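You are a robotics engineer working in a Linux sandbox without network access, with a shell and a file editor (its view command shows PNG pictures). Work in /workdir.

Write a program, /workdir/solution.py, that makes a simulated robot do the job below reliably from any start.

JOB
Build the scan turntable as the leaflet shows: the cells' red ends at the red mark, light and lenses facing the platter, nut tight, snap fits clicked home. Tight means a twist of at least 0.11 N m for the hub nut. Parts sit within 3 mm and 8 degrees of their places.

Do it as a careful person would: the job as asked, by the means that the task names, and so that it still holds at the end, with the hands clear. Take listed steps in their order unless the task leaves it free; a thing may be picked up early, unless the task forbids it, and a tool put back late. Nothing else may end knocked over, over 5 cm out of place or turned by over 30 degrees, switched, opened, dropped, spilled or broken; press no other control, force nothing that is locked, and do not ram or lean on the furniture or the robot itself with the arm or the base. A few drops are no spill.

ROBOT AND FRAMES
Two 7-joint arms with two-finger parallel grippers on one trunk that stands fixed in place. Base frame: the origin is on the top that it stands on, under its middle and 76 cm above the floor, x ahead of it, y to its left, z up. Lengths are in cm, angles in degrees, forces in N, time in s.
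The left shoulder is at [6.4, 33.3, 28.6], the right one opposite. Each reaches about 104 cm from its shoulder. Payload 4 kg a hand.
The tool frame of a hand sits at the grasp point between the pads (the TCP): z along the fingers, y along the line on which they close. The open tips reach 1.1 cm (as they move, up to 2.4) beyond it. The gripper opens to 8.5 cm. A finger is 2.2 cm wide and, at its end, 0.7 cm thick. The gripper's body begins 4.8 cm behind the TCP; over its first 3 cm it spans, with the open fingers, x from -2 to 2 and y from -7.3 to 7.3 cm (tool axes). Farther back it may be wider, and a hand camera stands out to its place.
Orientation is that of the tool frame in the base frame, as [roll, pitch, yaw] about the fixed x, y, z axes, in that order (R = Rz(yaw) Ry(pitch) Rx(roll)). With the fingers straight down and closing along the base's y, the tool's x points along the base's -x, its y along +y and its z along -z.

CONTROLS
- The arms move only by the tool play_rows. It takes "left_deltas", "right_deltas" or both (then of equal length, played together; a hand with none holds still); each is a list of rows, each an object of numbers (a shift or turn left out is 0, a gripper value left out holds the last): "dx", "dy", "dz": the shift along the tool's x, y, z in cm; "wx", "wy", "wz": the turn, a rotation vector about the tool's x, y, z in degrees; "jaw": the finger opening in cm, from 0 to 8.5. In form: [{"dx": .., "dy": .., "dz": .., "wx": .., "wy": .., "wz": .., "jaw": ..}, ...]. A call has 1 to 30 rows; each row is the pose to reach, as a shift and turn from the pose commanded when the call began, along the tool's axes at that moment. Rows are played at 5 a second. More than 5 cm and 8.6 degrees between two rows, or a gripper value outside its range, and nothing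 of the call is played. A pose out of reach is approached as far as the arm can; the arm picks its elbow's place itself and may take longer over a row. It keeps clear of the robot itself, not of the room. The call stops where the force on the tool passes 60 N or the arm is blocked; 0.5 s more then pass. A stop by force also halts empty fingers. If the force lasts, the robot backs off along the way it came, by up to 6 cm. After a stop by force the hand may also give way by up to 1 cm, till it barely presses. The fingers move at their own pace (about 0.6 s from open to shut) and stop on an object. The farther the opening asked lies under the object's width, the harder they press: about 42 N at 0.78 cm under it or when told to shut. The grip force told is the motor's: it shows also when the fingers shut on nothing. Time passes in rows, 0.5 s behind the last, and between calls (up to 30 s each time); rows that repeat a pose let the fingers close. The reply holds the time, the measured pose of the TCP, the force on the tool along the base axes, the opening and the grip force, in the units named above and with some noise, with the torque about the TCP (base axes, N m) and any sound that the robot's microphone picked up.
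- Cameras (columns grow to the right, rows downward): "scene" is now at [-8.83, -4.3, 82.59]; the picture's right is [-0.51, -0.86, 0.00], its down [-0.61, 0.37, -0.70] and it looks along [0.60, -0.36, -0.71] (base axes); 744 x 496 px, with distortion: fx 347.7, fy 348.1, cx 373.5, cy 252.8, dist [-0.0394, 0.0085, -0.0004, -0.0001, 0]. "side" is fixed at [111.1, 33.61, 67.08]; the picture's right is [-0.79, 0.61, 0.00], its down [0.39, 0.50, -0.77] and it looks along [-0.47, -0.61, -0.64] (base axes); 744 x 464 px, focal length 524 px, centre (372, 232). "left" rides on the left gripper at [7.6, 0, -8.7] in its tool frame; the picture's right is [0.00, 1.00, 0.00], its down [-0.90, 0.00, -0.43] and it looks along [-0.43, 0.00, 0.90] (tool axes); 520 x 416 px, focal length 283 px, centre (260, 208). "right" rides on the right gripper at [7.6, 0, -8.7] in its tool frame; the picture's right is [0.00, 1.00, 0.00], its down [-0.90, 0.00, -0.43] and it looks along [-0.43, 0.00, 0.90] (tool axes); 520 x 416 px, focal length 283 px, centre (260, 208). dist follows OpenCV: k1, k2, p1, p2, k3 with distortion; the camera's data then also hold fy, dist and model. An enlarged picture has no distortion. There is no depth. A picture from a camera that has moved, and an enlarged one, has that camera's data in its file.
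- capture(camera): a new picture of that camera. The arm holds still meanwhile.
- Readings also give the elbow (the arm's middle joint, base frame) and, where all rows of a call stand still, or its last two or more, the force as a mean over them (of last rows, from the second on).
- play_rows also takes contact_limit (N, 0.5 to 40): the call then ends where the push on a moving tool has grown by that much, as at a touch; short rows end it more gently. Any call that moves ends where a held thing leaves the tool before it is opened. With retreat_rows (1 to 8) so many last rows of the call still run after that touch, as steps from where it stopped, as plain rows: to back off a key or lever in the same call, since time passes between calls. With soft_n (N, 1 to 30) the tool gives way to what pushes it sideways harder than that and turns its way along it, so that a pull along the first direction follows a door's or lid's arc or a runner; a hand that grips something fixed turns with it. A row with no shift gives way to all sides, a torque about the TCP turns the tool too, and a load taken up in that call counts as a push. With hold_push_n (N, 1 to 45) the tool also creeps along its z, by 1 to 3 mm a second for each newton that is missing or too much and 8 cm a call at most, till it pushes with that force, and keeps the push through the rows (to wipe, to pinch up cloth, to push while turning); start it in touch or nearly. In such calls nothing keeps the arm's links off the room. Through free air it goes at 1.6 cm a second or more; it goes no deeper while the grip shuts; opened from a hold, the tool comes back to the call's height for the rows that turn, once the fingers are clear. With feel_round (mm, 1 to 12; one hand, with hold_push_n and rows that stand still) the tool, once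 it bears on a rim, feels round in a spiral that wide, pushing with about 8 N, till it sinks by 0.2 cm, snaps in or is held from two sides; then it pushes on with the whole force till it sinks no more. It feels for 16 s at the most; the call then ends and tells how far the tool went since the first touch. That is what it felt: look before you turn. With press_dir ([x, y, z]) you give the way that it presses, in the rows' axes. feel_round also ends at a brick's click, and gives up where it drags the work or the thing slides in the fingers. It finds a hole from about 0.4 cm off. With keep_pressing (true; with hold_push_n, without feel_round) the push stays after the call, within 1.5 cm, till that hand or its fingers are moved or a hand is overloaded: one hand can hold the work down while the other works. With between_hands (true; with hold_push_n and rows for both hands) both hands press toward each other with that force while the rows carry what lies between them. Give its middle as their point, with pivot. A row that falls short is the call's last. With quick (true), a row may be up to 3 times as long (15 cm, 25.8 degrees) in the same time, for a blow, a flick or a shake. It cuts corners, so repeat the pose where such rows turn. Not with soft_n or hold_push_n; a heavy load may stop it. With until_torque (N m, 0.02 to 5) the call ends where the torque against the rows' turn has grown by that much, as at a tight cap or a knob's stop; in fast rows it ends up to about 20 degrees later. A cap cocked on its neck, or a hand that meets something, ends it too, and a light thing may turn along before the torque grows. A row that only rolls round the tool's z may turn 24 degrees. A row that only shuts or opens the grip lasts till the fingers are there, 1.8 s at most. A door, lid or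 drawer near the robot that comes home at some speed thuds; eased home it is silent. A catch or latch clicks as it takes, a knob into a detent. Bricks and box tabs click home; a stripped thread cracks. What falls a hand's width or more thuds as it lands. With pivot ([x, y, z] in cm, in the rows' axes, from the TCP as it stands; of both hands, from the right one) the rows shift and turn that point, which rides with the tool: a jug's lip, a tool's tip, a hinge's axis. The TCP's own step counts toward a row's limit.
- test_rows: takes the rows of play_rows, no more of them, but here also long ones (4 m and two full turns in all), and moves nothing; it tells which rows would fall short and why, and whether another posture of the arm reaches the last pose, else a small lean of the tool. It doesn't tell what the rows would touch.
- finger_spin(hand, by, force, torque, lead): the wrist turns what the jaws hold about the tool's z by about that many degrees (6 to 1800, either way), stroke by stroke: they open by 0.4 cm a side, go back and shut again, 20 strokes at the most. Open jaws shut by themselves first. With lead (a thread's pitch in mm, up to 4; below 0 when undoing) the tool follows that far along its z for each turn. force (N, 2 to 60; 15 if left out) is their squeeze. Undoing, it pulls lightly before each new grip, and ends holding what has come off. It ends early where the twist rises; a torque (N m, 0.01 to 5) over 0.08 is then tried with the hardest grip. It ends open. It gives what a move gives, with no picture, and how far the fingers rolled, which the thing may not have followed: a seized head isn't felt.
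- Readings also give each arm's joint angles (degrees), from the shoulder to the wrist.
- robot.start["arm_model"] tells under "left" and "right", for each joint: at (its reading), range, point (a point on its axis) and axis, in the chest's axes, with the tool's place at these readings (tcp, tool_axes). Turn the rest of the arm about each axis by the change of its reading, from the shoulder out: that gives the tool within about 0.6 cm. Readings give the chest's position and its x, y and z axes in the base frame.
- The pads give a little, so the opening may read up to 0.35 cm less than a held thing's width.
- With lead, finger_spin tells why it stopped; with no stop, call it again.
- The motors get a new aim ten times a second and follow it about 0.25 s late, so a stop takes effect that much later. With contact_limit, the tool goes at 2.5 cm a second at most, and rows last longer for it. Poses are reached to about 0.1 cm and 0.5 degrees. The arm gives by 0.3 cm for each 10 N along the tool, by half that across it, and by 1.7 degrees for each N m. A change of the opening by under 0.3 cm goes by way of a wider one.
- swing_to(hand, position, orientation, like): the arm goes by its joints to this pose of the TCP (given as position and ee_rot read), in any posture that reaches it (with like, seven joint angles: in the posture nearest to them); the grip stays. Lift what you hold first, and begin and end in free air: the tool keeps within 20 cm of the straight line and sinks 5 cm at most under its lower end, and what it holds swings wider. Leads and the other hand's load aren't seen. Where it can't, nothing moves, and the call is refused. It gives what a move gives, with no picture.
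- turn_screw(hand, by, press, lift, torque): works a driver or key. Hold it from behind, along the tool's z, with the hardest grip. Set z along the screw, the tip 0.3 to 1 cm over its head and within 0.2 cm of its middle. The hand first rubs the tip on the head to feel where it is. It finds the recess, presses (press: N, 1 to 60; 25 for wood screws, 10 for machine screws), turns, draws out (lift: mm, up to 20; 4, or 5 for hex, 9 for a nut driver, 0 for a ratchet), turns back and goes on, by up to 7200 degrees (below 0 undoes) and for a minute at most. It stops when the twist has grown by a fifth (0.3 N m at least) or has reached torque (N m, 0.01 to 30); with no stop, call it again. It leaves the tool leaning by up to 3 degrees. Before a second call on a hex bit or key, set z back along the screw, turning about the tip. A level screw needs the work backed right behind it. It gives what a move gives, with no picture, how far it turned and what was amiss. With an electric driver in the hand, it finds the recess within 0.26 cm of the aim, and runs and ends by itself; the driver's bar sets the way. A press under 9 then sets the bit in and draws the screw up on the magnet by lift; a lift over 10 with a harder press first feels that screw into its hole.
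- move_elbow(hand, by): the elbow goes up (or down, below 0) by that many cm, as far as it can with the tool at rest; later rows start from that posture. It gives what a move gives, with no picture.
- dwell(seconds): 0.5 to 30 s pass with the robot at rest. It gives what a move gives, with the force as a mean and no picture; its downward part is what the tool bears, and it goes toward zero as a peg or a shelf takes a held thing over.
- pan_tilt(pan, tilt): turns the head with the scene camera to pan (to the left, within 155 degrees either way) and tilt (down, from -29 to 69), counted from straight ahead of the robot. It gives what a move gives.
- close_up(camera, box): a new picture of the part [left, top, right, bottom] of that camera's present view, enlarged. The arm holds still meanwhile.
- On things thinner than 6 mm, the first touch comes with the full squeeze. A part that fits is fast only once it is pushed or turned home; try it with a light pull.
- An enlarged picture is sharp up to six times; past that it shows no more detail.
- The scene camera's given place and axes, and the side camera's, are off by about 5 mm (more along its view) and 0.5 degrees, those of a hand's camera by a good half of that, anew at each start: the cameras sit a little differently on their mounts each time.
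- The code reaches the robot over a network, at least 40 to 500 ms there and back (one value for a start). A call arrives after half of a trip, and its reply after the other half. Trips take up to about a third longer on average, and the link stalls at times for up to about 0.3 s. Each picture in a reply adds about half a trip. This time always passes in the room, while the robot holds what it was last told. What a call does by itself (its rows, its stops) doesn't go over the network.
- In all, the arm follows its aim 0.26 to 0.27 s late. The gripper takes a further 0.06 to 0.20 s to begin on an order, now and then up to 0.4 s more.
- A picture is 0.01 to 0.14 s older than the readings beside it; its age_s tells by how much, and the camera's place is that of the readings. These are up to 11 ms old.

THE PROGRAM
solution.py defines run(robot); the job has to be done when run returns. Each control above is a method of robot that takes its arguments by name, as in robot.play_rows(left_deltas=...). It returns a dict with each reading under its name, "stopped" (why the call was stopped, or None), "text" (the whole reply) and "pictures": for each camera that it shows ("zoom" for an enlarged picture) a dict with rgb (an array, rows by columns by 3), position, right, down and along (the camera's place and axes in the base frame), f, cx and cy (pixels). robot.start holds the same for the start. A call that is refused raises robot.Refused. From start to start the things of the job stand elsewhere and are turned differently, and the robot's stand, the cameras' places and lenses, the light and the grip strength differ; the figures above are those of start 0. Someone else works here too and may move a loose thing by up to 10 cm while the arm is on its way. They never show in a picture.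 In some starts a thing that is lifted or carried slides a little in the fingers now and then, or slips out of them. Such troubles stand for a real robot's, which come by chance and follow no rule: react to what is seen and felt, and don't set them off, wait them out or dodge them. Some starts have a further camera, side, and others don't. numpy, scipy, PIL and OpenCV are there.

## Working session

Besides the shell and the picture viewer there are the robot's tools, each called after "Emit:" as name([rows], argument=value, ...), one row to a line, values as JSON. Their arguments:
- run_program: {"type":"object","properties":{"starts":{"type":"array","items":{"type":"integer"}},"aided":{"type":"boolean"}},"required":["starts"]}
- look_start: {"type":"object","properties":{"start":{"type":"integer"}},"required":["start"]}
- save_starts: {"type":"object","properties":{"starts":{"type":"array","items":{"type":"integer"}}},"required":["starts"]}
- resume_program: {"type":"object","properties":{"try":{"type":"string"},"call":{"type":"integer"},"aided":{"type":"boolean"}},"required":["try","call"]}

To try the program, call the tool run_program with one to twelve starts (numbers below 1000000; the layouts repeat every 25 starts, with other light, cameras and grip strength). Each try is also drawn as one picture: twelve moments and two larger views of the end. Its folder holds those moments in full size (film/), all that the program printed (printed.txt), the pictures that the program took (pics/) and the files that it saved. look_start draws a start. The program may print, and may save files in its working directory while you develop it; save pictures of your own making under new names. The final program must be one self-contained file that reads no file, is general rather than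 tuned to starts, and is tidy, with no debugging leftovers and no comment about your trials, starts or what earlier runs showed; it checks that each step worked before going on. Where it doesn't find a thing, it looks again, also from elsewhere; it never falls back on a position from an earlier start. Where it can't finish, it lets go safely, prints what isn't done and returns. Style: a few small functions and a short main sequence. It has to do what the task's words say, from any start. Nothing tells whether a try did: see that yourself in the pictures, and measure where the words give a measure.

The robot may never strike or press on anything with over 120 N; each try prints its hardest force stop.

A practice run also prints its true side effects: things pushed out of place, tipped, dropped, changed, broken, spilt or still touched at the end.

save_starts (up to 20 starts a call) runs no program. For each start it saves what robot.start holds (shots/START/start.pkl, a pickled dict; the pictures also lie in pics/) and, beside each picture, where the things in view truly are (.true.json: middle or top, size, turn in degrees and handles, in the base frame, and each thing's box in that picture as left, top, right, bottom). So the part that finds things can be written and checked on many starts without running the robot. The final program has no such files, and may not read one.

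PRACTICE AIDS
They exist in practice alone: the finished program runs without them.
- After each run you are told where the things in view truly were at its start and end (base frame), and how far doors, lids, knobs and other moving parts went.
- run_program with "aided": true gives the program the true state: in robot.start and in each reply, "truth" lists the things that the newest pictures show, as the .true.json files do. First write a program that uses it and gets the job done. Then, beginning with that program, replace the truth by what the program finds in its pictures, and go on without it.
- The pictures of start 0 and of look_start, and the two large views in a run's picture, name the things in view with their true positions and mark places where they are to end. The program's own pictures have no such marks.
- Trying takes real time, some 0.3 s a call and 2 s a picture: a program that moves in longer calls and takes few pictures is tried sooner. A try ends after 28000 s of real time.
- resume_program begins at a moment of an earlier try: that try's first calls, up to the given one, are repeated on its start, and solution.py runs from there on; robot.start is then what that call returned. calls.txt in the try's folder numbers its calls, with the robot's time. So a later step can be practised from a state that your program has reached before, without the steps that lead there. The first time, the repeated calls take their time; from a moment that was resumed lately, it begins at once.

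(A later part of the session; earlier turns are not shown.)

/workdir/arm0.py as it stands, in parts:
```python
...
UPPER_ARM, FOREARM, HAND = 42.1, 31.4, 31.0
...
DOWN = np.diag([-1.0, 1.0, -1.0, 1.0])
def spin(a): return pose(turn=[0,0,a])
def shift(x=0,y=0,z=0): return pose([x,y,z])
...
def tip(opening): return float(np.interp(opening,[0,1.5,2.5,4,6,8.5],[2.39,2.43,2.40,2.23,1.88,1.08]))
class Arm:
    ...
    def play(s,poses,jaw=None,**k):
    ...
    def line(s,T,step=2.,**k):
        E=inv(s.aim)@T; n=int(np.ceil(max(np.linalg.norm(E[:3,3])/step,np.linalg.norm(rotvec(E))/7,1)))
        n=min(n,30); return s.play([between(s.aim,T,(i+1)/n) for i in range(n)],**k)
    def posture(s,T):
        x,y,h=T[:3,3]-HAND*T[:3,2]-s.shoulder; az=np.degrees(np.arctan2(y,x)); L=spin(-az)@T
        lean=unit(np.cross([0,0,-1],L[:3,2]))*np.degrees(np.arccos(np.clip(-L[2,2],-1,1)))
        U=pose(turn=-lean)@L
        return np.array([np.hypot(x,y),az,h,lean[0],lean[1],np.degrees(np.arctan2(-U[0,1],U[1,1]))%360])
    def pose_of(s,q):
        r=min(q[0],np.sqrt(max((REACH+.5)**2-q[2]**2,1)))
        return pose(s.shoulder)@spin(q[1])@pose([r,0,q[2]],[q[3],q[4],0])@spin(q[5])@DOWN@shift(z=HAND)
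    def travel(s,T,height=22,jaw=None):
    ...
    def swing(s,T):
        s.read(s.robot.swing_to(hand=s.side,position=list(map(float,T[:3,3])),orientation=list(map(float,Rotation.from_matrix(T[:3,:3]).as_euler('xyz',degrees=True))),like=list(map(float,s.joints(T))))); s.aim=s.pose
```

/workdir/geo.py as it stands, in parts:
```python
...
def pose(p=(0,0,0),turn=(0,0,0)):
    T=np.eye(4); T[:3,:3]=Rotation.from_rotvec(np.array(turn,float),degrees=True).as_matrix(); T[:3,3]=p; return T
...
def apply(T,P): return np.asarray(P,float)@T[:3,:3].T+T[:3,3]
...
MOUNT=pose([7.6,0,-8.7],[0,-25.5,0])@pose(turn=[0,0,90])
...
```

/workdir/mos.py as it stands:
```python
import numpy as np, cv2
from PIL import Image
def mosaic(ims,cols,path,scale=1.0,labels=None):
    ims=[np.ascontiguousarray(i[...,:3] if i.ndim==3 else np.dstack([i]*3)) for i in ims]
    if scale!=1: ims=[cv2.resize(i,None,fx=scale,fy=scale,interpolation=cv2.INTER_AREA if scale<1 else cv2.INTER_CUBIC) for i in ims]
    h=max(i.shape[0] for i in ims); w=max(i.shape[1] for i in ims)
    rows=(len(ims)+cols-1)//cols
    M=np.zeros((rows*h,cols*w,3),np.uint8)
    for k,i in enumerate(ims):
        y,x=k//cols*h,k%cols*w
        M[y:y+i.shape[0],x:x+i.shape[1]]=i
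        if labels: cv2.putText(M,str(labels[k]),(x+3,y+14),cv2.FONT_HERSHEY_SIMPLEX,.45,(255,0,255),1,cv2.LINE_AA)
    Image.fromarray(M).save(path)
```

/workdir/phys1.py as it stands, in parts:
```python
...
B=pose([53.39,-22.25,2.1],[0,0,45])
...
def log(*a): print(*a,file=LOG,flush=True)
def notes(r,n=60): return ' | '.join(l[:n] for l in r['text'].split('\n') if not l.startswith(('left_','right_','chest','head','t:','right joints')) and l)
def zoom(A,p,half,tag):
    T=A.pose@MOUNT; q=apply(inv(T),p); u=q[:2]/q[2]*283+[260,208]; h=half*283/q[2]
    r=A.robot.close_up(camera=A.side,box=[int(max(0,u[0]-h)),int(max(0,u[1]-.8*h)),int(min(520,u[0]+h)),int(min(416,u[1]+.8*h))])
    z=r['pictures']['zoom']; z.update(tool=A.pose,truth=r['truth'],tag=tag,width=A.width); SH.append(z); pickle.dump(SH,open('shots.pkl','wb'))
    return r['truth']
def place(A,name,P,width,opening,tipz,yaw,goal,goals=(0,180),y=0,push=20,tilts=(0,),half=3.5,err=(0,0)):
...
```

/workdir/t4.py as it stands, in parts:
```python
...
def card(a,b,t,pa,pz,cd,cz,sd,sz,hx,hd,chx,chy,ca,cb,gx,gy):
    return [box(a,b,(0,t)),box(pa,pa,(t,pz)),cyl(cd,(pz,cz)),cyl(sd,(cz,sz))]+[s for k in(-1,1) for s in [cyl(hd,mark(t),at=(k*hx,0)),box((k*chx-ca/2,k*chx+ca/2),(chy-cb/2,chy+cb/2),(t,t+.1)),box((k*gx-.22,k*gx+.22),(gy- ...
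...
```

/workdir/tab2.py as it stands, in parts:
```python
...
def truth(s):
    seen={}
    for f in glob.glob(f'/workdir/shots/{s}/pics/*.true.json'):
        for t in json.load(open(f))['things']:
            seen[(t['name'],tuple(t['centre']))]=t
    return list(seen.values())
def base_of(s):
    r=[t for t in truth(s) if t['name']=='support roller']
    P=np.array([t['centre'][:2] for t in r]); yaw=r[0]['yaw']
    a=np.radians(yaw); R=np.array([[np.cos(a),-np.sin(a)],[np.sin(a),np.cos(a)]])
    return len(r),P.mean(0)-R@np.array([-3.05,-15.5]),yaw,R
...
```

```bash
cd /workdir && cat > phys3.py <<'E'
import sys; sys.path.insert(0,'/workdir')
from phys1 import *
def run(robot):
    L=Arm(robot,'left'); A=Arm(robot,'right')
    L.travel(pose([30,50,42],[0,0,180])@DOWN,height=42)
    A.swing(pose([45,-45,25],[0,0,160])@DOWN)
    def show(n): log(n,apply(inv(B),A.pose[:3,3]),'w',A.width,'F',A.force,notes(A.reply,50))
    P=lambda n:[pose([*t['centre'][:2],t['foot_top_z'][0]],[0,0,t['yaw']]) for t in truth(18) if t['name']==n][0]
    def tr(p=(-7.74,0,3)):
        log('   ',*[(t['name'][-5:],apply(inv(B),t['centre']),t['tilt']) for t in zoom(A,apply(B,p),4,'') if np.linalg.norm(t['centre']-apply(B,p))<4])
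    def settle(T):
        A.line(T,step=1)
        for k in range(6):
            if np.linalg.norm((A.pose-T)[:2,3])<.035: break
            A.play([T])
    def pick(name,w,tz,yaw):
        G=shift(z=tz)@spin(yaw)@DOWN@shift(z=-tip(w)); log('==',name)
        A.travel(shift(z=3)@P(name)@G,jaw=w+1.2,height=12); settle(shift(z=1)@P(name)@G); A.line(P(name)@G,step=.5); A.play([A.aim]*2,jaw=0); return G
    def press(Q,top,forces=(3,5,8,12)):
        A.line(shift(z=top+1)@A.aim); T=Q@shift(z=top+2.4)@spin(np.degrees(np.arctan2(-(inv(Q)@A.aim)[0,1],(inv(Q)@A.aim)[1,1])))@DOWN
        A.line(shift(z=1.2)@T); A.play([A.aim]*3,jaw=0); A.line(shift(z=-.2)@T,step=.2,contact_limit=2); show('top touch')
        for f in forces: A.play([A.aim]*5,hold_push_n=f); show('press %d'%f)
        A.line(shift(z=2)@A.aim)
    G=pick('gear motor',4.4,.75,0); GM=G; QM=Q=B@pose([-7.74,0,0],[0,0,180]); A.travel(shift(z=3)@Q@G,height=12); settle(shift(z=1)@Q@G)
    A.line(shift(z=-.2)@Q@G,step=.1,contact_limit=5); show('in'); A.play([A.aim]*2,jaw=5.4); A.line(shift(z=3)@A.aim)
    G=pick('drive wheel',2.4,.25,90); Q=B@pose([-7.74,0,1.9]); A.travel(shift(z=3)@Q@G,height=12); settle(shift(z=1.3)@Q@G)
    A.line(shift(z=.4)@Q@G,step=.1,contact_limit=3); show('engaged'); A.play([A.aim]*2,jaw=3.4); show('open'); tr()
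    press(Q,1.71); tr()
    log('-- pull until pop'); A.play([A.aim]*2,jaw=3.4); settle(shift(z=2.2)@Q@G); A.line(Q@G,step=.5); A.play([A.aim]*2,jaw=0); show('grip')
    for z in (.1,.2,.3,.4,.5,.6):
        A.play([shift(z=z)@Q@G]*3); show(z)
        if 'pop' in A.reply['text']: break
    A.play([A.aim]*2,jaw=3.4); show('open'); tr(); press(Q,1.71,(5,10,20)); tr()
    log('-- motor body'); A.travel(shift(z=4)@QM@GM,jaw=5.4,height=10); A.line(QM@GM,step=.5); A.play([A.aim]*2,jaw=0); show('grip')
    for f in (5,12): A.play([A.aim]*5,hold_push_n=f); show('press %d'%f)
    for up in (.6,1.5):
        A.line(shift(z=up)@QM@GM,step=.1,contact_limit=4); show('up')
        A.line(shift(z=-.2)@QM@GM,step=.1,contact_limit=6); show('down'); A.play([A.aim]*5,hold_push_n=8); show('press')
    A.play([A.aim]*2,jaw=5.4); A.line(shift(z=4)@A.aim)
    G=pick('control card',1.6,.45,180); Q=B@pose([-14.24,-3.6,.4],[0,0,180]); A.travel(shift(z=3)@Q@G,height=12); settle(shift(z=1.3)@Q@G)
    A.line(shift(z=-.1)@Q@G,step=.1,contact_limit=4); show('in'); A.play([A.aim]*5,hold_push_n=6); show('press'); A.play([A.aim]*2,jaw=2.6); A.line(shift(z=4)@A.aim); tr((-14.2,-3.6,2))
    G=pick('speed knob',2.2,.35,0); Q=B@pose([-14.24,-3.6,2.6]); A.travel(shift(z=3)@Q@G,height=12); settle(shift(z=1.4)@Q@G)
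    A.line(shift(z=.4)@Q@G,step=.1,contact_limit=3); show('engaged')
    if A.reply['stopped']: A.play([A.aim]*3,hold_push_n=4,feel_round=6); show('felt')
    A.play([A.aim]*2,jaw=3.2); show('open'); tr((-14.2,-3.6,3)); press(Q,1.8); tr((-14.2,-3.6,3))
E
cp phys3.py solution.py
```

```text
(no output)
```

Emit:
run_program(starts=[43], aided=true)

```text
start 43: the program ran to its end; ended at 172 s after 107 calls; force stops 0; side effects: none; picture: runs/019_start43/film.png
truly, at the start (base frame, cm): control card middle [24.7, -56.6, 2.6], turned 91.0 degrees; support roller middle [58.0, -39.6, 2.1], turned 45.0 degrees; support roller middle [62.2, -35.4, 2.1], turned 45.0 degrees; support roller middle [66.5, -31.1, 2.1], turned 45.0 degrees; thrust bush middle [51.6, -1.6, 0.5], turned 148.0 degrees; dotted platter middle [68.9, -4.6, 2.0], turned 45.0 degrees; gear motor middle [44.1, -56.4, 2.4], turned -164.0 degrees; drive wheel middle [31.5, -51.9, 1.8], turned 101.0 degrees; battery cell middle [54.4, -47.8, 1.6], turned -33.0 degrees; battery cell middle [46.3, -49.0, 1.6], turned 128.0 degrees; battery cover middle [26.5, -40.5, 2.2], turned 134.0 degrees; speed knob middle [34.1, -21.7, 0.9], turned -157.0 degrees; hub nut middle [71.4, -15.0, 1.9], turned 51.0 degrees; prop stage middle [77.0, -20.4, 2.6], turned -129.0 degrees; camera mast middle [41.8, -10.1, 6.7], turned -29.0 degrees; fill light middle [82.7, 3.1, 1.9], turned 18.0 degrees
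truly, at the end (base frame, cm): control card middle [45.9, -34.9, 4.2], turned -135.0 degrees; support roller middle [58.0, -39.6, 2.1], turned 45.0 degrees; support roller middle [62.3, -35.4, 2.1], turned 45.0 degrees; support roller middle [66.5, -31.1, 2.1], turned 45.0 degrees; thrust bush middle [51.6, -1.6, 0.5], turned 148.0 degrees; dotted platter middle [69.0, -4.6, 2.0], turned 45.0 degrees; gear motor middle [47.9, -27.7, 3.6], turned -135.0 degrees; drive wheel middle [47.9, -27.7, 4.9], turned 49.0 degrees; battery cell middle [54.4, -47.8, 1.6], turned -33.0 degrees; battery cell middle [46.3, -49.0, 1.6], turned 128.0 degrees; battery cover middle [26.5, -40.5, 2.2], turned 134.0 degrees; speed knob middle [45.9, -34.9, 5.6], turned 44.0 degrees; hub nut middle [71.4, -15.0, 1.9], turned 51.0 degrees; prop stage middle [77.0, -20.4, 2.6], turned -129.0 degrees; camera mast middle [41.8, -10.1, 6.7], turned -29.0 degrees; fill light middle [82.7, 3.1, 1.9], turned 18.0 degrees
```

```bash
cd /workdir && cat runs/019_start43/log.txt | sed 's/array//g'
```

```text
== gear motor
in [-7.79  0.    2.97] w 4.39 F [ 0.2 -0.6 -2.1] heard: snap | stopped in row 12 (right hand): the force on the t
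== drive wheel
engaged [-7.69  0.04  5.53] w 2.39 F [-1.1  0.3 -0.5] stopped in row 5 (right hand): the force on the to
open [-7.67  0.04  5.53] w 3.38 F [-0.23 -0.23  0.01] 
    ('motor', ([-7.81, -0.04,  1.5 ]), 0) ('wheel', ([-7.81, -0.04,  2.9 ]), 0)
top touch [-7.74  0.03  6.08] w 0.0 F [-0.6 -0.7 -0.4] heard: snap | stopped in row 7 (right hand): the force on the to
press 3 [-7.69 -0.01  5.99] w 0.0 F [-0.53 -0.23  2.5 ] 
press 5 [-7.69 -0.01  5.99] w 0.0 F [-1.27 -0.3   4.8 ] 
press 8 [-7.68 -0.01  5.99] w 0.0 F [-2.01 -0.39  7.82] 
press 12 [-7.68 -0.01  5.98] w 0.0 F [-2.77  0.03 11.08] 
    ('motor', ([-7.81, -0.04,  1.5 ]), 0) ('wheel', ([-7.81, -0.04,  2.8 ]), 0)
-- pull until pop
grip [-7.75  0.06  4.38] w 2.4 F [-0.35 -0.05  0.39] 
0.1 [-7.76 -0.03  4.58] w 2.4 F [-0.63  0.57 -0.53] heard: pop
open [-7.76 -0.01  4.58] w 3.34 F [-0.23  0.26 -0.43] 
    ('motor', ([-7.74,  0.03,  1.6 ]), 0) ('wheel', ([-7.74,  0.03,  2.9 ]), 0)
top touch [-7.78  0.01  6.12] w 0.01 F [ 0.1 -0.1 -0.2] stopped in row 7 (right hand): the force on the to
press 5 [-7.74 -0.02  5.98] w 0.01 F [-0.75 -0.19  4.27] 
press 10 [-7.73 -0.04  5.98] w 0.01 F [-2.18 -0.16  9.22] 
press 20 [-7.71 -0.05  5.97] w 0.01 F [-4.97 -0.7  18.68] 
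    ('motor', ([-7.74, -0.11,  1.5 ]), 0) ('wheel', ([-7.74, -0.11,  2.8 ]), 0)
-- motor body
grip [-7.88 -0.02  2.91] w 4.39 F [-1.67  0.7   0.7 ] heard: snap
press 5 [-7.88 -0.02  2.91] w 4.39 F [-3.35  0.97  4.74] 
press 12 [-7.88 -0.02  2.9 ] w 4.39 F [-5.1   1.06 10.98] 
up [-7.88 -0.03  2.91] w 4.39 F [-4.4 -1.3  1.1] 
down [-7.88 -0.03  2.91] w 4.39 F [-1.1 -1.3 -0.3] stopped in row 3 (right hand): the force on the to
press [-7.88 -0.03  2.9 ] w 4.39 F [-5.37 -1.23  7.27] 
up [-7.88 -0.03  2.9 ] w 4.39 F [-1.2 -2.   0. ] stopped in row 6 (right hand): the force on the to
down [-7.87 -0.04  2.9 ] w 4.39 F [-0.8 -1.5 -0.3] stopped in row 3 (right hand): the force on the to
press [-7.87 -0.04  2.9 ] w 4.39 F [-5.25 -1.01  7.52] 
== control card
in [-14.27  -3.62   3.25] w 1.6 F [-0.4  0.4 -0.8] 
press [-14.27  -3.63   3.24] w 1.6 F [-1.72 -0.18  5.88] 
    (' card', ([-14.24,  -3.65,   2.1 ]), 0)
== speed knob
engaged [-14.29  -3.61   5.71] w 2.21 F [0.2 0.7 0.7] 
open [-14.2   -3.55   5.67] w 3.14 F [0.16 0.04 0.07] 
    (' card', ([-14.24,  -3.65,   2.1 ]), 0) (' knob', ([-14.24,  -3.65,   3.6 ]), 0)
top touch [-14.16  -3.58   6.8 ] w 0.01 F [-0.6 -0.1 -0.2] heard: snap | stopped in row 8 (right hand): the force on the to
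press 3 [-14.16  -3.59   6.8 ] w 0.01 F [-0.65  0.07  2.9 ] 
press 5 [-14.16  -3.61   6.79] w 0.01 F [-0.93 -0.1   5.07] 
press 8 [-14.14  -3.62   6.79] w 0.01 F [-1.55 -0.2   7.63] 
press 12 [-14.14  -3.61   6.79] w 0.01 F [-1.81 -0.45 11.13] 
    (' card', ([-14.24,  -3.65,   2.1 ]), 0) (' knob', ([-14.24,  -3.65,   3.5 ]), 0)
```

```bash
cd /workdir
ls -la --time-style=full-iso runs/016_start43/solution.py runs/016_start43/film.png runs/014_start*/film.png runs/014_start*/solution.py | awk '{print $7,$9}'
cat > src/a_geometry.py <<'E'
"""Builds the scan turntable from its loose parts, in the leaflet's order.

The hand camera finds the base and the parts by matching edge models of them. Each part is
looked at closely, gripped, seen again in the fingers, felt into its seat and checked there.
Lengths are in cm, angles in degrees, forces in N; a pose is a 4 x 4 matrix.
"""
import itertools
from dataclasses import dataclass, field

import cv2
import numpy as np
from scipy import ndimage
from scipy.spatial.transform import Rotation


class Setback(Exception):
    """A step did not work out; it may be tried anew."""


# ---------------------------------------------------------------- poses

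UP = np.array([0.0, 0.0, 1.0])
DOWN = np.diag([-1.0, 1.0, -1.0, 1.0])


def norm(v):
    return np.linalg.norm(v, axis=-1)


def unit(v):
    return np.asarray(v, float) / np.maximum(norm(v), 1e-12)[..., None]


def angle(a, b):
    return np.degrees(np.arccos(np.clip((unit(a) * unit(b)).sum(-1), -1, 1)))


def pose(place=(0, 0, 0), turn=(0, 0, 0)):
    T = np.eye(4)
    T[:3, :3] = cv2.Rodrigues(np.radians(np.array(turn, float)))[0]
    T[:3, 3] = place
    return T


def shift(x=0, y=0, z=0):
    return pose((x, y, z))


def spin(degrees):
    return pose(turn=(0, 0, degrees))


def pitch(degrees):
    return pose(turn=(0, degrees, 0))


def placed(T, place):
    """The pose T, turned as it is, at another place."""
    return pose(np.asarray(place) - T[:3, 3]) @ T


def inv(T):
    return np.linalg.inv(T)


def apply(T, points):
    return np.asarray(points, float) @ T[:3, :3].T + T[:3, 3]


def rotvec(T):
    return Rotation.from_matrix(T[:3, :3]).as_rotvec(degrees=True)


def swing(a, b):
    """The rotation vector that takes direction a to direction b the shortest way."""
    return unit(np.cross(a, b)) * angle(a, b)


def between(A, B, share):
    step = inv(A) @ B
    return A @ pose(step[:3, 3] * share, rotvec(step) * share)


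def straight(A, B, step):
    """Poses along the line from A to B, a row apart."""
    way = inv(A) @ B
    count = int(np.ceil(max(norm(way[:3, 3]) / step, norm(rotvec(way)) / 8, 1e-6)))
    return [between(A, B, (i + 1) / count) for i in range(count)]


# ---------------------------------------------------------------- shapes

class Solid:
    """A convex body between two outlines of equally many corners."""

    def __init__(self, lower, upper, colour, smooth=False):
        self.lower, self.upper = np.array(lower, float), np.array(upper, float)
        self.colour, self.smooth = colour, smooth

    def moved(self, T):
        return Solid(apply(T, self.lower), apply(T, self.upper), self.colour, self.smooth)

    def planes(self):
        """Outward normals and offsets of the sides, the bottom and the top."""
        low, up = self.lower, self.upper
        axis = unit(np.cross(low[1] - low[0], low[2] - low[1]))
        normals = np.vstack([unit(np.cross(np.roll(low, -1, 0) - low, up - low)), -axis, axis])
        return normals, (normals * np.vstack([low, low[0], up[0]])).sum(1)

    def edges(self):
        """Both ends of each edge, the normals beside it, and whether it shows as outline only."""
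        low, up, count = self.lower, self.upper, len(self.lower)
        normals = self.planes()[0]
        side, (bottom, top) = normals[:count], normals[count:, None].repeat(count, 1)
        sharp = np.zeros(count, bool)
        if norm(up[0] - low[0]) < 2 * PAINT:
            return [(up, np.roll(up, -1, 0), top, top, sharp)]
        return [(up, np.roll(up, -1, 0), top, side, sharp),
                (low, np.roll(low, -1, 0), bottom, side, sharp),
                (low, up, np.roll(side, 1, 0), side, sharp | self.smooth)]

    def surface(self, gap):
        """Points spread evenly over the faces."""
        low, up = self.lower, self.upper
        low2, up2 = np.roll(low, -1, 0), np.roll(up, -1, 0)
        a, b, c = (np.vstack(x) for x in zip((low, low2, up), (up2, up, low2),
                                             (0 * low + low.mean(0), low, low2),
                                             (0 * up + up.mean(0), up, up2)))
        area = np.cumsum(norm(np.cross(b - a, c - a)) / 2) / gap ** 2
        k = np.arange(0.5, max(area[-1], 1))
        face = np.minimum(np.searchsorted(area, k), len(a) - 1)
        u, v = np.sqrt(k * 0.7548777 % 1)[:, None], (k * 0.5698403 % 1)[:, None]
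        return a[face] + u * ((b - a)[face] + v * (c - b)[face])


PAINT = 0.01


def span(extent):
    return (-extent / 2, extent / 2) if np.isscalar(extent) else extent


def rectangle(x, y, z):
    (x0, x1), (y0, y1) = span(x), span(y)
    return [(x0, y0, z), (x1, y0, z), (x1, y1, z), (x0, y1, z)]


def box(x, y, z, colour):
    return Solid(rectangle(x, y, z[0]), rectangle(x, y, z[1]), colour)


def cylinder(diameter, z, colour, top=None, at=(0, 0), corners=24):
    a = np.arange(corners) * 2 * np.pi / corners
    low, up = (np.c_[at[0] + d / 2 * np.cos(a), at[1] + d / 2 * np.sin(a), np.full(corners, h)]
               for d, h in zip((diameter, top or diameter), z))
    return Solid(low, up, colour, smooth=True)


def painted(z):
    """The height span of a mark, or a hole's mouth, on a face at height z."""
    return z, z + PAINT


def walls(x, y, z, thick, colour):
    (x0, x1), (y0, y1) = span(x), span(y)
    return [box((x0, x0 + thick), y, z, colour), box((x1 - thick, x1), y, z, colour),
            box(x, (y0, y0 + thick), z, colour), box(x, (y1 - thick, y1), z, colour)]


def moved(solids, T):
    return [solid.moved(T) for solid in solids]


class Model:
    """A thing made of solids, as points along its edges and on its faces."""

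    def __init__(self, solids, gap=0.2):
        self.solids = solids
        edges = [edge for solid in solids for edge in solid.edges()]
        a, b, left, right, smooth = (np.concatenate(x) for x in zip(*edges))
        count = np.maximum(1, np.round(norm(b - a) / gap)).astype(int)
        edge = np.repeat(np.arange(len(a)), count)
        share = np.concatenate([(np.arange(n) + 0.5) / n for n in count])
        self.points, self.along = a[edge] + (b - a)[edge] * share[:, None], unit(b - a)[edge]
        self.length = (norm(b - a) / count)[edge]
        self.left, self.right, self.smooth = left[edge], right[edge], smooth[edge]
        faces = [solid.surface(1.5 * gap) for solid in solids]
        self.surface = np.vstack(faces)
        self.colours = np.repeat([solid.colour for solid in solids], [len(f) for f in faces])
        self.cloud = np.vstack([self.points, self.surface])
        normals, offsets = zip(*(solid.planes() for solid in solids))
        self.normals, self.offsets = np.vstack(normals), np.concatenate(offsets)
        self.first = np.cumsum([0] + [len(o) for o in offsets[:-1]])
        self.middle = (self.cloud.min(0) + self.cloud.max(0)) / 2
        self.radius = norm(self.cloud - self.middle).max()

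    def hides(self, points, eye):
        """Which points lie in or behind a solid, seen from the eye."""
        start = self.normals @ eye - self.offsets + 0.004
        slope = (points - eye) @ self.normals.T
        cross = -start / np.where(abs(slope) < 1e-9, 1e-9, slope)
        enter = np.maximum.reduceat(np.where(slope < 0, cross, -np.inf), self.first, 1)
        leave = np.minimum.reduceat(np.where(slope >= 0, cross, np.inf), self.first, 1)
        return ((enter < leave) & (enter < 1) & (leave > 0)).any(1)

    def edges_seen(self, eye, every=1):
        left, right = (((eye - self.points) * n).sum(1) > 0 for n in (self.left, self.right))
        i = np.flatnonzero(np.where(self.smooth, left ^ right, left | right))[::every]
        return i[~self.hides(self.points[i], eye)]

    def surface_seen(self, eye, most):
        i = np.arange(0, len(self.surface), 1 + len(self.surface) // (2 * most))
        return i[~self.hides(self.surface[i], eye)]
E
cat > collect.py <<'E'
import sys; sys.path.insert(0,'/workdir')
import pickle,os,re
from arm0 import *
from tab2 import base_of
def angle(a,b): return np.degrees(np.arccos(np.clip(unit(a)@unit(b),-1,1)))
def joints(A,T):
    r,az,h,*_=A.posture(T); d=np.hypot(r,h)
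    bend=np.degrees(np.arccos(np.clip((d*d-UPPER_ARM**2-FOREARM**2)/(2*UPPER_ARM*FOREARM),-1,1)))
    q2=90-np.degrees(np.arctan2(h,r)+np.arccos(np.clip((d*d+UPPER_ARM**2-FOREARM**2)/(2*UPPER_ARM*d),-1,1)))
    R=(inv(spin(az)@pose(turn=[0,q2+bend,0]))@T)[:3,:3]
    q5=np.degrees(np.arctan2(R[1,2],R[0,2])); q6=np.degrees(np.arccos(R[2,2])); q7=np.degrees(np.arctan2(-R[2,1],R[2,0]))
    return d,r,[az,q2,0,bend,q5,q6,q7]
def ok(A,T):
    d,r,q=joints(A,T); return 27<d<71 and r>15 and 12<q[5]<110 and abs(q[6])<150 and abs(q[4])<100
def look(A,B,target,dist):
    best=None
    for tilt in range(0,70,6):
        for az in (range(0,360,20) if tilt else [0]):
            D=pose(turn=tilt*np.array([np.cos(np.radians(az)),np.sin(np.radians(az)),0]))
            for k in range(4):
                C=pose(target)@D@pose(turn=rotvec(B))@spin(90*k)@DOWN@shift(z=-dist)@pose(turn=[-15,0,0])
                T=C@inv(MOUNT)
                if ok(A,T) and T[2,3]>19:
                    c=tilt+.1*abs(A.posture(T)[5]-A.posture(A.aim)[5])+.2*angle(T[:3,2],[0,0,-1])
                    if best is None or c<best[0]: best=(c,T)
    return best and best[1]
def run(robot):
    s=int(re.search(r'start(\d+)',os.getcwd()).group(1)); n,o,yaw,_=base_of(s%25); B=pose([*o,2.1],[0,0,yaw])
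    arms={k:Arm(robot,k) for k in('left','right')}; out=[]
    def shot(A,box,tag):
        r=robot.close_up(camera=A.side,box=box); z=r['pictures']['zoom']; z.update(tool=A.pose,side=A.side,tag=tag,truth=r.get('truth')); out.append(z)
    for A in sorted(arms.values(),key=lambda A:-abs(A.pose[1,3])):
        T=A.pose_of([38,0,44,0,-12,180]); A.line(shift(z=max(0,38-A.pose[2,3]))@A.aim,step=4); A.swing(T)
        shot(A,[0,0,520,232],'lookout')
    A=arms['right' if yaw<90 else 'left']
    for x,y in [(0,-12),(-21,-12),(-42,-12),(-42,12),(-21,12),(0,12),(21,12),(42,12),(42,-12),(21,-12)]:
        T=look(A,B,apply(B,[x,y,-1]),36)
        if T is None: print('no look',x,y); continue
        A.travel(T,height=20); shot(A,[115,0,405,232],(x,y))
        e=np.abs(np.array(joints(A,A.pose)[2])*[1 if A.side=='right' else -1,1,1,1,1,1,1]-A.reply[A.side+'_joint angles'])
        out[-1]['joints']=(np.round(joints(A,A.pose)[2]),A.reply[A.side+'_joint angles'],A.reply['stopped'])
    pickle.dump(out,open(f'/workdir/data/survey{s}.pkl','wb'))
E
mkdir -p data; cp collect.py solution.py
```

```text
00:00:00.000000000 runs/014_start18/film.png
01:02:17.435545490 runs/014_start18/solution.py
00:00:00.000000000 runs/014_start43/film.png
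01:02:19.025039658 runs/014_start43/solution.py
00:00:00.000000000 runs/014_start68/film.png
01:02:18.854679474 runs/014_start68/solution.py
00:00:00.000000000 runs/014_start93/film.png
01:02:19.504104242 runs/014_start93/solution.py
00:00:00.000000000 runs/016_start43/film.png
01:21:02.566357713 runs/016_start43/solution.py
```

Emit:
run_program(starts=[17,6], aided=true)

```text
start 17: the program ran to its end; ended at 55 s after 26 calls; force stops 0; side effects: none; picture: runs/020_start17/film.png
truly, at the start (base frame, cm): control card middle [32.5, -33.9, 2.6], turned 161.0 degrees; support roller middle [58.0, -39.6, 2.1], turned 45.0 degrees; support roller middle [62.2, -35.4, 2.1], turned 45.0 degrees; support roller middle [66.5, -31.1, 2.1], turned 45.0 degrees; thrust bush middle [39.9, -21.1, 1.4], turned 167.0 degrees; dotted platter middle [68.9, -4.6, 2.0], turned 45.0 degrees; gear motor middle [38.0, -38.5, 2.4], turned -108.0 degrees; drive wheel middle [61.8, -41.7, 1.8], turned 54.0 degrees; battery cell middle [52.7, -47.1, 1.9], turned 45.0 degrees; battery cell middle [49.2, -43.5, 1.9], turned 45.0 degrees; battery cover middle [24.9, -45.8, 2.2], turned 140.0 degrees; speed knob middle [50.0, -53.1, 1.8], turned -47.0 degrees; hub nut middle [68.9, -24.3, 1.9], turned -43.0 degrees; prop stage middle [82.1, -14.6, 2.6], turned -111.0 degrees; camera mast middle [84.6, 14.4, 1.0], turned -35.0 degrees; fill light middle [83.7, -6.7, 1.9], turned -109.0 degrees
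truly, at the end (base frame, cm): control card middle [32.5, -33.9, 2.6], turned 161.0 degrees; support roller middle [58.0, -39.6, 2.1], turned 45.0 degrees; support roller middle [62.2, -35.4, 2.1], turned 45.0 degrees; support roller middle [66.5, -31.1, 2.1], turned 45.0 degrees; thrust bush middle [39.9, -21.1, 1.4], turned 167.0 degrees; dotted platter middle [68.9, -4.6, 2.0], turned 45.0 degrees; gear motor middle [38.0, -38.5, 2.4], turned -108.0 degrees; drive wheel middle [61.8, -41.7, 1.8], turned 54.0 degrees; battery cell middle [52.7, -47.1, 1.9], turned 45.0 degrees; battery cell middle [49.2, -43.5, 1.9], turned 45.0 degrees; battery cover middle [24.9, -45.8, 2.2], turned 140.0 degrees; speed knob middle [50.0, -53.1, 1.8], turned -47.0 degrees; hub nut middle [68.9, -24.3, 1.9], turned -43.0 degrees; prop stage middle [82.1, -14.6, 2.6], turned -111.0 degrees; camera mast middle [84.6, 14.4, 1.0], turned -35.0 degrees; fill light middle [83.7, -6.7, 1.9], turned -109.0 degrees

start 6: the program ran to its end; ended at 60 s after 26 calls; force stops 0; side effects: none; picture: runs/020_start6/film.png
truly, at the start (base frame, cm): control card middle [79.4, 24.1, 2.6], turned -113.0 degrees; support roller middle [60.8, 43.9, 2.1], turned 135.0 degrees; support roller middle [56.6, 48.1, 2.1], turned 135.0 degrees; support roller middle [52.3, 52.3, 2.1], turned 135.0 degrees; thrust bush middle [35.9, 58.7, 1.4], turned 155.0 degrees; dotted platter middle [25.8, 54.8, 2.0], turned 135.0 degrees; gear motor middle [89.2, 20.9, 2.4], turned -41.0 degrees; drive wheel middle [63.4, 49.2, 1.3], turned -79.0 degrees; battery cell middle [78.0, 32.5, 1.6], turned 121.0 degrees; battery cell middle [63.3, 39.5, 1.6], turned -100.0 degrees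; battery cover middle [60.3, 17.9, 2.2], turned -123.0 degrees; speed knob middle [66.9, 10.3, 1.8], turned -24.0 degrees; hub nut middle [43.5, 61.2, 1.9], turned 135.0 degrees; prop stage middle [22.3, 37.4, 1.7], turned 15.0 degrees; camera mast middle [12.1, 45.9, 6.7], turned 158.0 degrees; fill light middle [30.9, 67.9, 1.9], turned -158.0 degrees
truly, at the end (base frame, cm): control card middle [79.4, 24.1, 2.6], turned -113.0 degrees; support roller middle [60.8, 43.9, 2.1], turned 135.0 degrees; support roller middle [56.6, 48.1, 2.1], turned 135.0 degrees; support roller middle [52.3, 52.3, 2.1], turned 135.0 degrees; thrust bush middle [35.9, 58.7, 1.4], turned 155.0 degrees; dotted platter middle [25.8, 54.8, 2.0], turned 135.0 degrees; gear motor middle [89.2, 20.9, 2.4], turned -41.0 degrees; drive wheel middle [63.4, 49.2, 1.3], turned -79.0 degrees; battery cell middle [78.0, 32.5, 1.6], turned 121.0 degrees; battery cell middle [63.3, 39.5, 1.6], turned -100.0 degrees; battery cover middle [60.3, 17.9, 2.2], turned -123.0 degrees; speed knob middle [66.9, 10.3, 1.8], turned -24.0 degrees; hub nut middle [43.5, 61.2, 1.9], turned 135.0 degrees; prop stage middle [22.3, 37.4, 1.7], turned 15.0 degrees; camera mast middle [12.1, 45.9, 6.7], turned 158.0 degrees; fill light middle [30.9, 67.9, 1.9], turned -158.0 degrees
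```

```bash
cd /workdir && python3 - <<'E'
import pickle
from mos import *
for s in (17,6):
    S=pickle.load(open(f'data/survey{s}.pkl','rb'))
    for z in S[2:]: print(z['tag'],z['rgb'].shape,z['tool'][:3,3].round(),*z['joints'])
S=pickle.load(open(f'data/survey17.pkl','rb'))
mosaic([z['rgb'] for z in S],4,'pics/m.png',.75,labels=[z['tag'] for z in S])
E
```

```text
(0, -12) (416, 520, 3) [ 58. -35.  27.] [ -7.  26.   0.  80.   9.  68. -55.] [-10.7, 25.9, -5.5, 80.4, -5.9, 67.5, 53.0] None
(-21, -12) (416, 520, 3) [ 43. -50.  27.] [-33.  14.   0.  99.  12.  65. -82.] [-34.4, 13.7, -2.0, 99.1, -11.2, 65.3, 82.0] None
(-42, -12) (416, 520, 3) [ 28. -64.  27.] [ -63.   14.    0.   97.   11.   71. -111.] [-57.4, 14.2, 7.5, 97.7, -12.3, 71.8, 113.5] None
(-42, 12) (416, 520, 3) [ 11. -47.  27.] [ -87.  -15.    0.  126.    8.   76. -135.] [-66.1, -16.0, 15.5, 126.9, -4.4, 74.8, 127.2] None
(-21, 12) (416, 520, 3) [ 34. -33.  27.] [  -6.    5.    0.  109.    7.   74. -144.] [-23.8, 5.8, -18.7, 108.6, -4.9, 74.3, 141.7] None
(0, 12) (416, 520, 3) [ 49. -18.  27.] [  13.   26.    0.   80.    9.   79. -124.] [-3.0, 28.3, -26.0, 79.9, 2.5, 78.7, 113.8] None
(21, 12) (416, 520, 3) [62. -2. 28.] [  27.   50.    0.   34.    5.   95. -108.] [21.2, 51.5, -21.2, 34.0, 11.5, 95.4, 101.8] None
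(42, 12) (416, 520, 3) [69.  7. 26.] [ 28.  51.   0.  41.  12.  69. -19.] [25.0, 51.1, -8.8, 41.0, -3.8, 69.0, 15.9] None
(42, -12) (416, 520, 3) [80. -4. 25.] [ 24.  56.   0.  33.  -6.  66. -22.] [23.5, 55.8, -0.5, 33.2, 6.4, 66.3, 21.5] None
(21, -12) (416, 520, 3) [ 73. -20.  27.] [  8.  49.   0.  39.   6.  84. -37.] [6.1, 49.0, -6.7, 38.8, -0.8, 83.5, 35.1] None
(0, -12) (416, 520, 3) [48. 44. 27.] [ 10.  13.   0. 100.   6.  59. -38.] [-1.4, 12.6, 11.3, 100.0, 3.3, 58.9, -34.6] None
(-21, -12) (416, 520, 3) [63. 29. 27.] [ -9.  33.   0.  69.   9.  72. -57.] [14.0, 32.6, 8.9, 69.6, 4.1, 71.9, -52.7] None
(-42, -12) (416, 520, 3) [75. 19. 27.] [-11.  52.   0.  33.  -1.  83. -57.] [12.1, 51.5, 5.1, 33.6, -5.7, 82.8, -55.1] None
(-42, 12) (416, 520, 3) [60. -3. 27.] [-38.  52.   0.  32.  10.  94. -82.] [41.0, 51.8, 10.6, 32.6, 2.0, 94.1, -79.4] None
(-21, 12) (416, 520, 3) [46. 12. 27.] [-35.  20.   0.  90.  11.  69. -84.] [43.0, 19.5, 11.2, 90.5, 6.8, 68.1, -80.0] None
(0, 12) (416, 520, 3) [31. 27. 27.] [-26.  -8.   0. 122.  11.  63. -76.] [39.2, -8.2, 11.7, 121.9, 12.8, 63.4, -78.1] None
(21, 12) (416, 520, 3) [24. 42. 27.] [  11.   -8.    0.  122.    9.   73. -127.] [16.8, -9.9, 23.8, 122.4, 12.9, 73.6, -132.9] None
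(42, 12) (416, 520, 3) [ 9. 65. 27.] [  78.   10.    0.  103.    6.   76. -148.] [-30.4, 15.0, 60.8, 104.3, -5.9, 75.8, -132.0] None
(42, -12) (416, 520, 3) [26. 73. 27.] [ 56.  20.   0.  90.  11.  69. -83.] [-30.6, 21.6, 36.2, 90.8, -2.5, 68.0, -69.7] None
(21, -12) (416, 520, 3) [41. 58. 27.] [  29.   21.    0.   88.   10.   74. -109.] [-6.4, 22.2, 32.5, 89.3, -1.5, 73.1, -97.5] None
```

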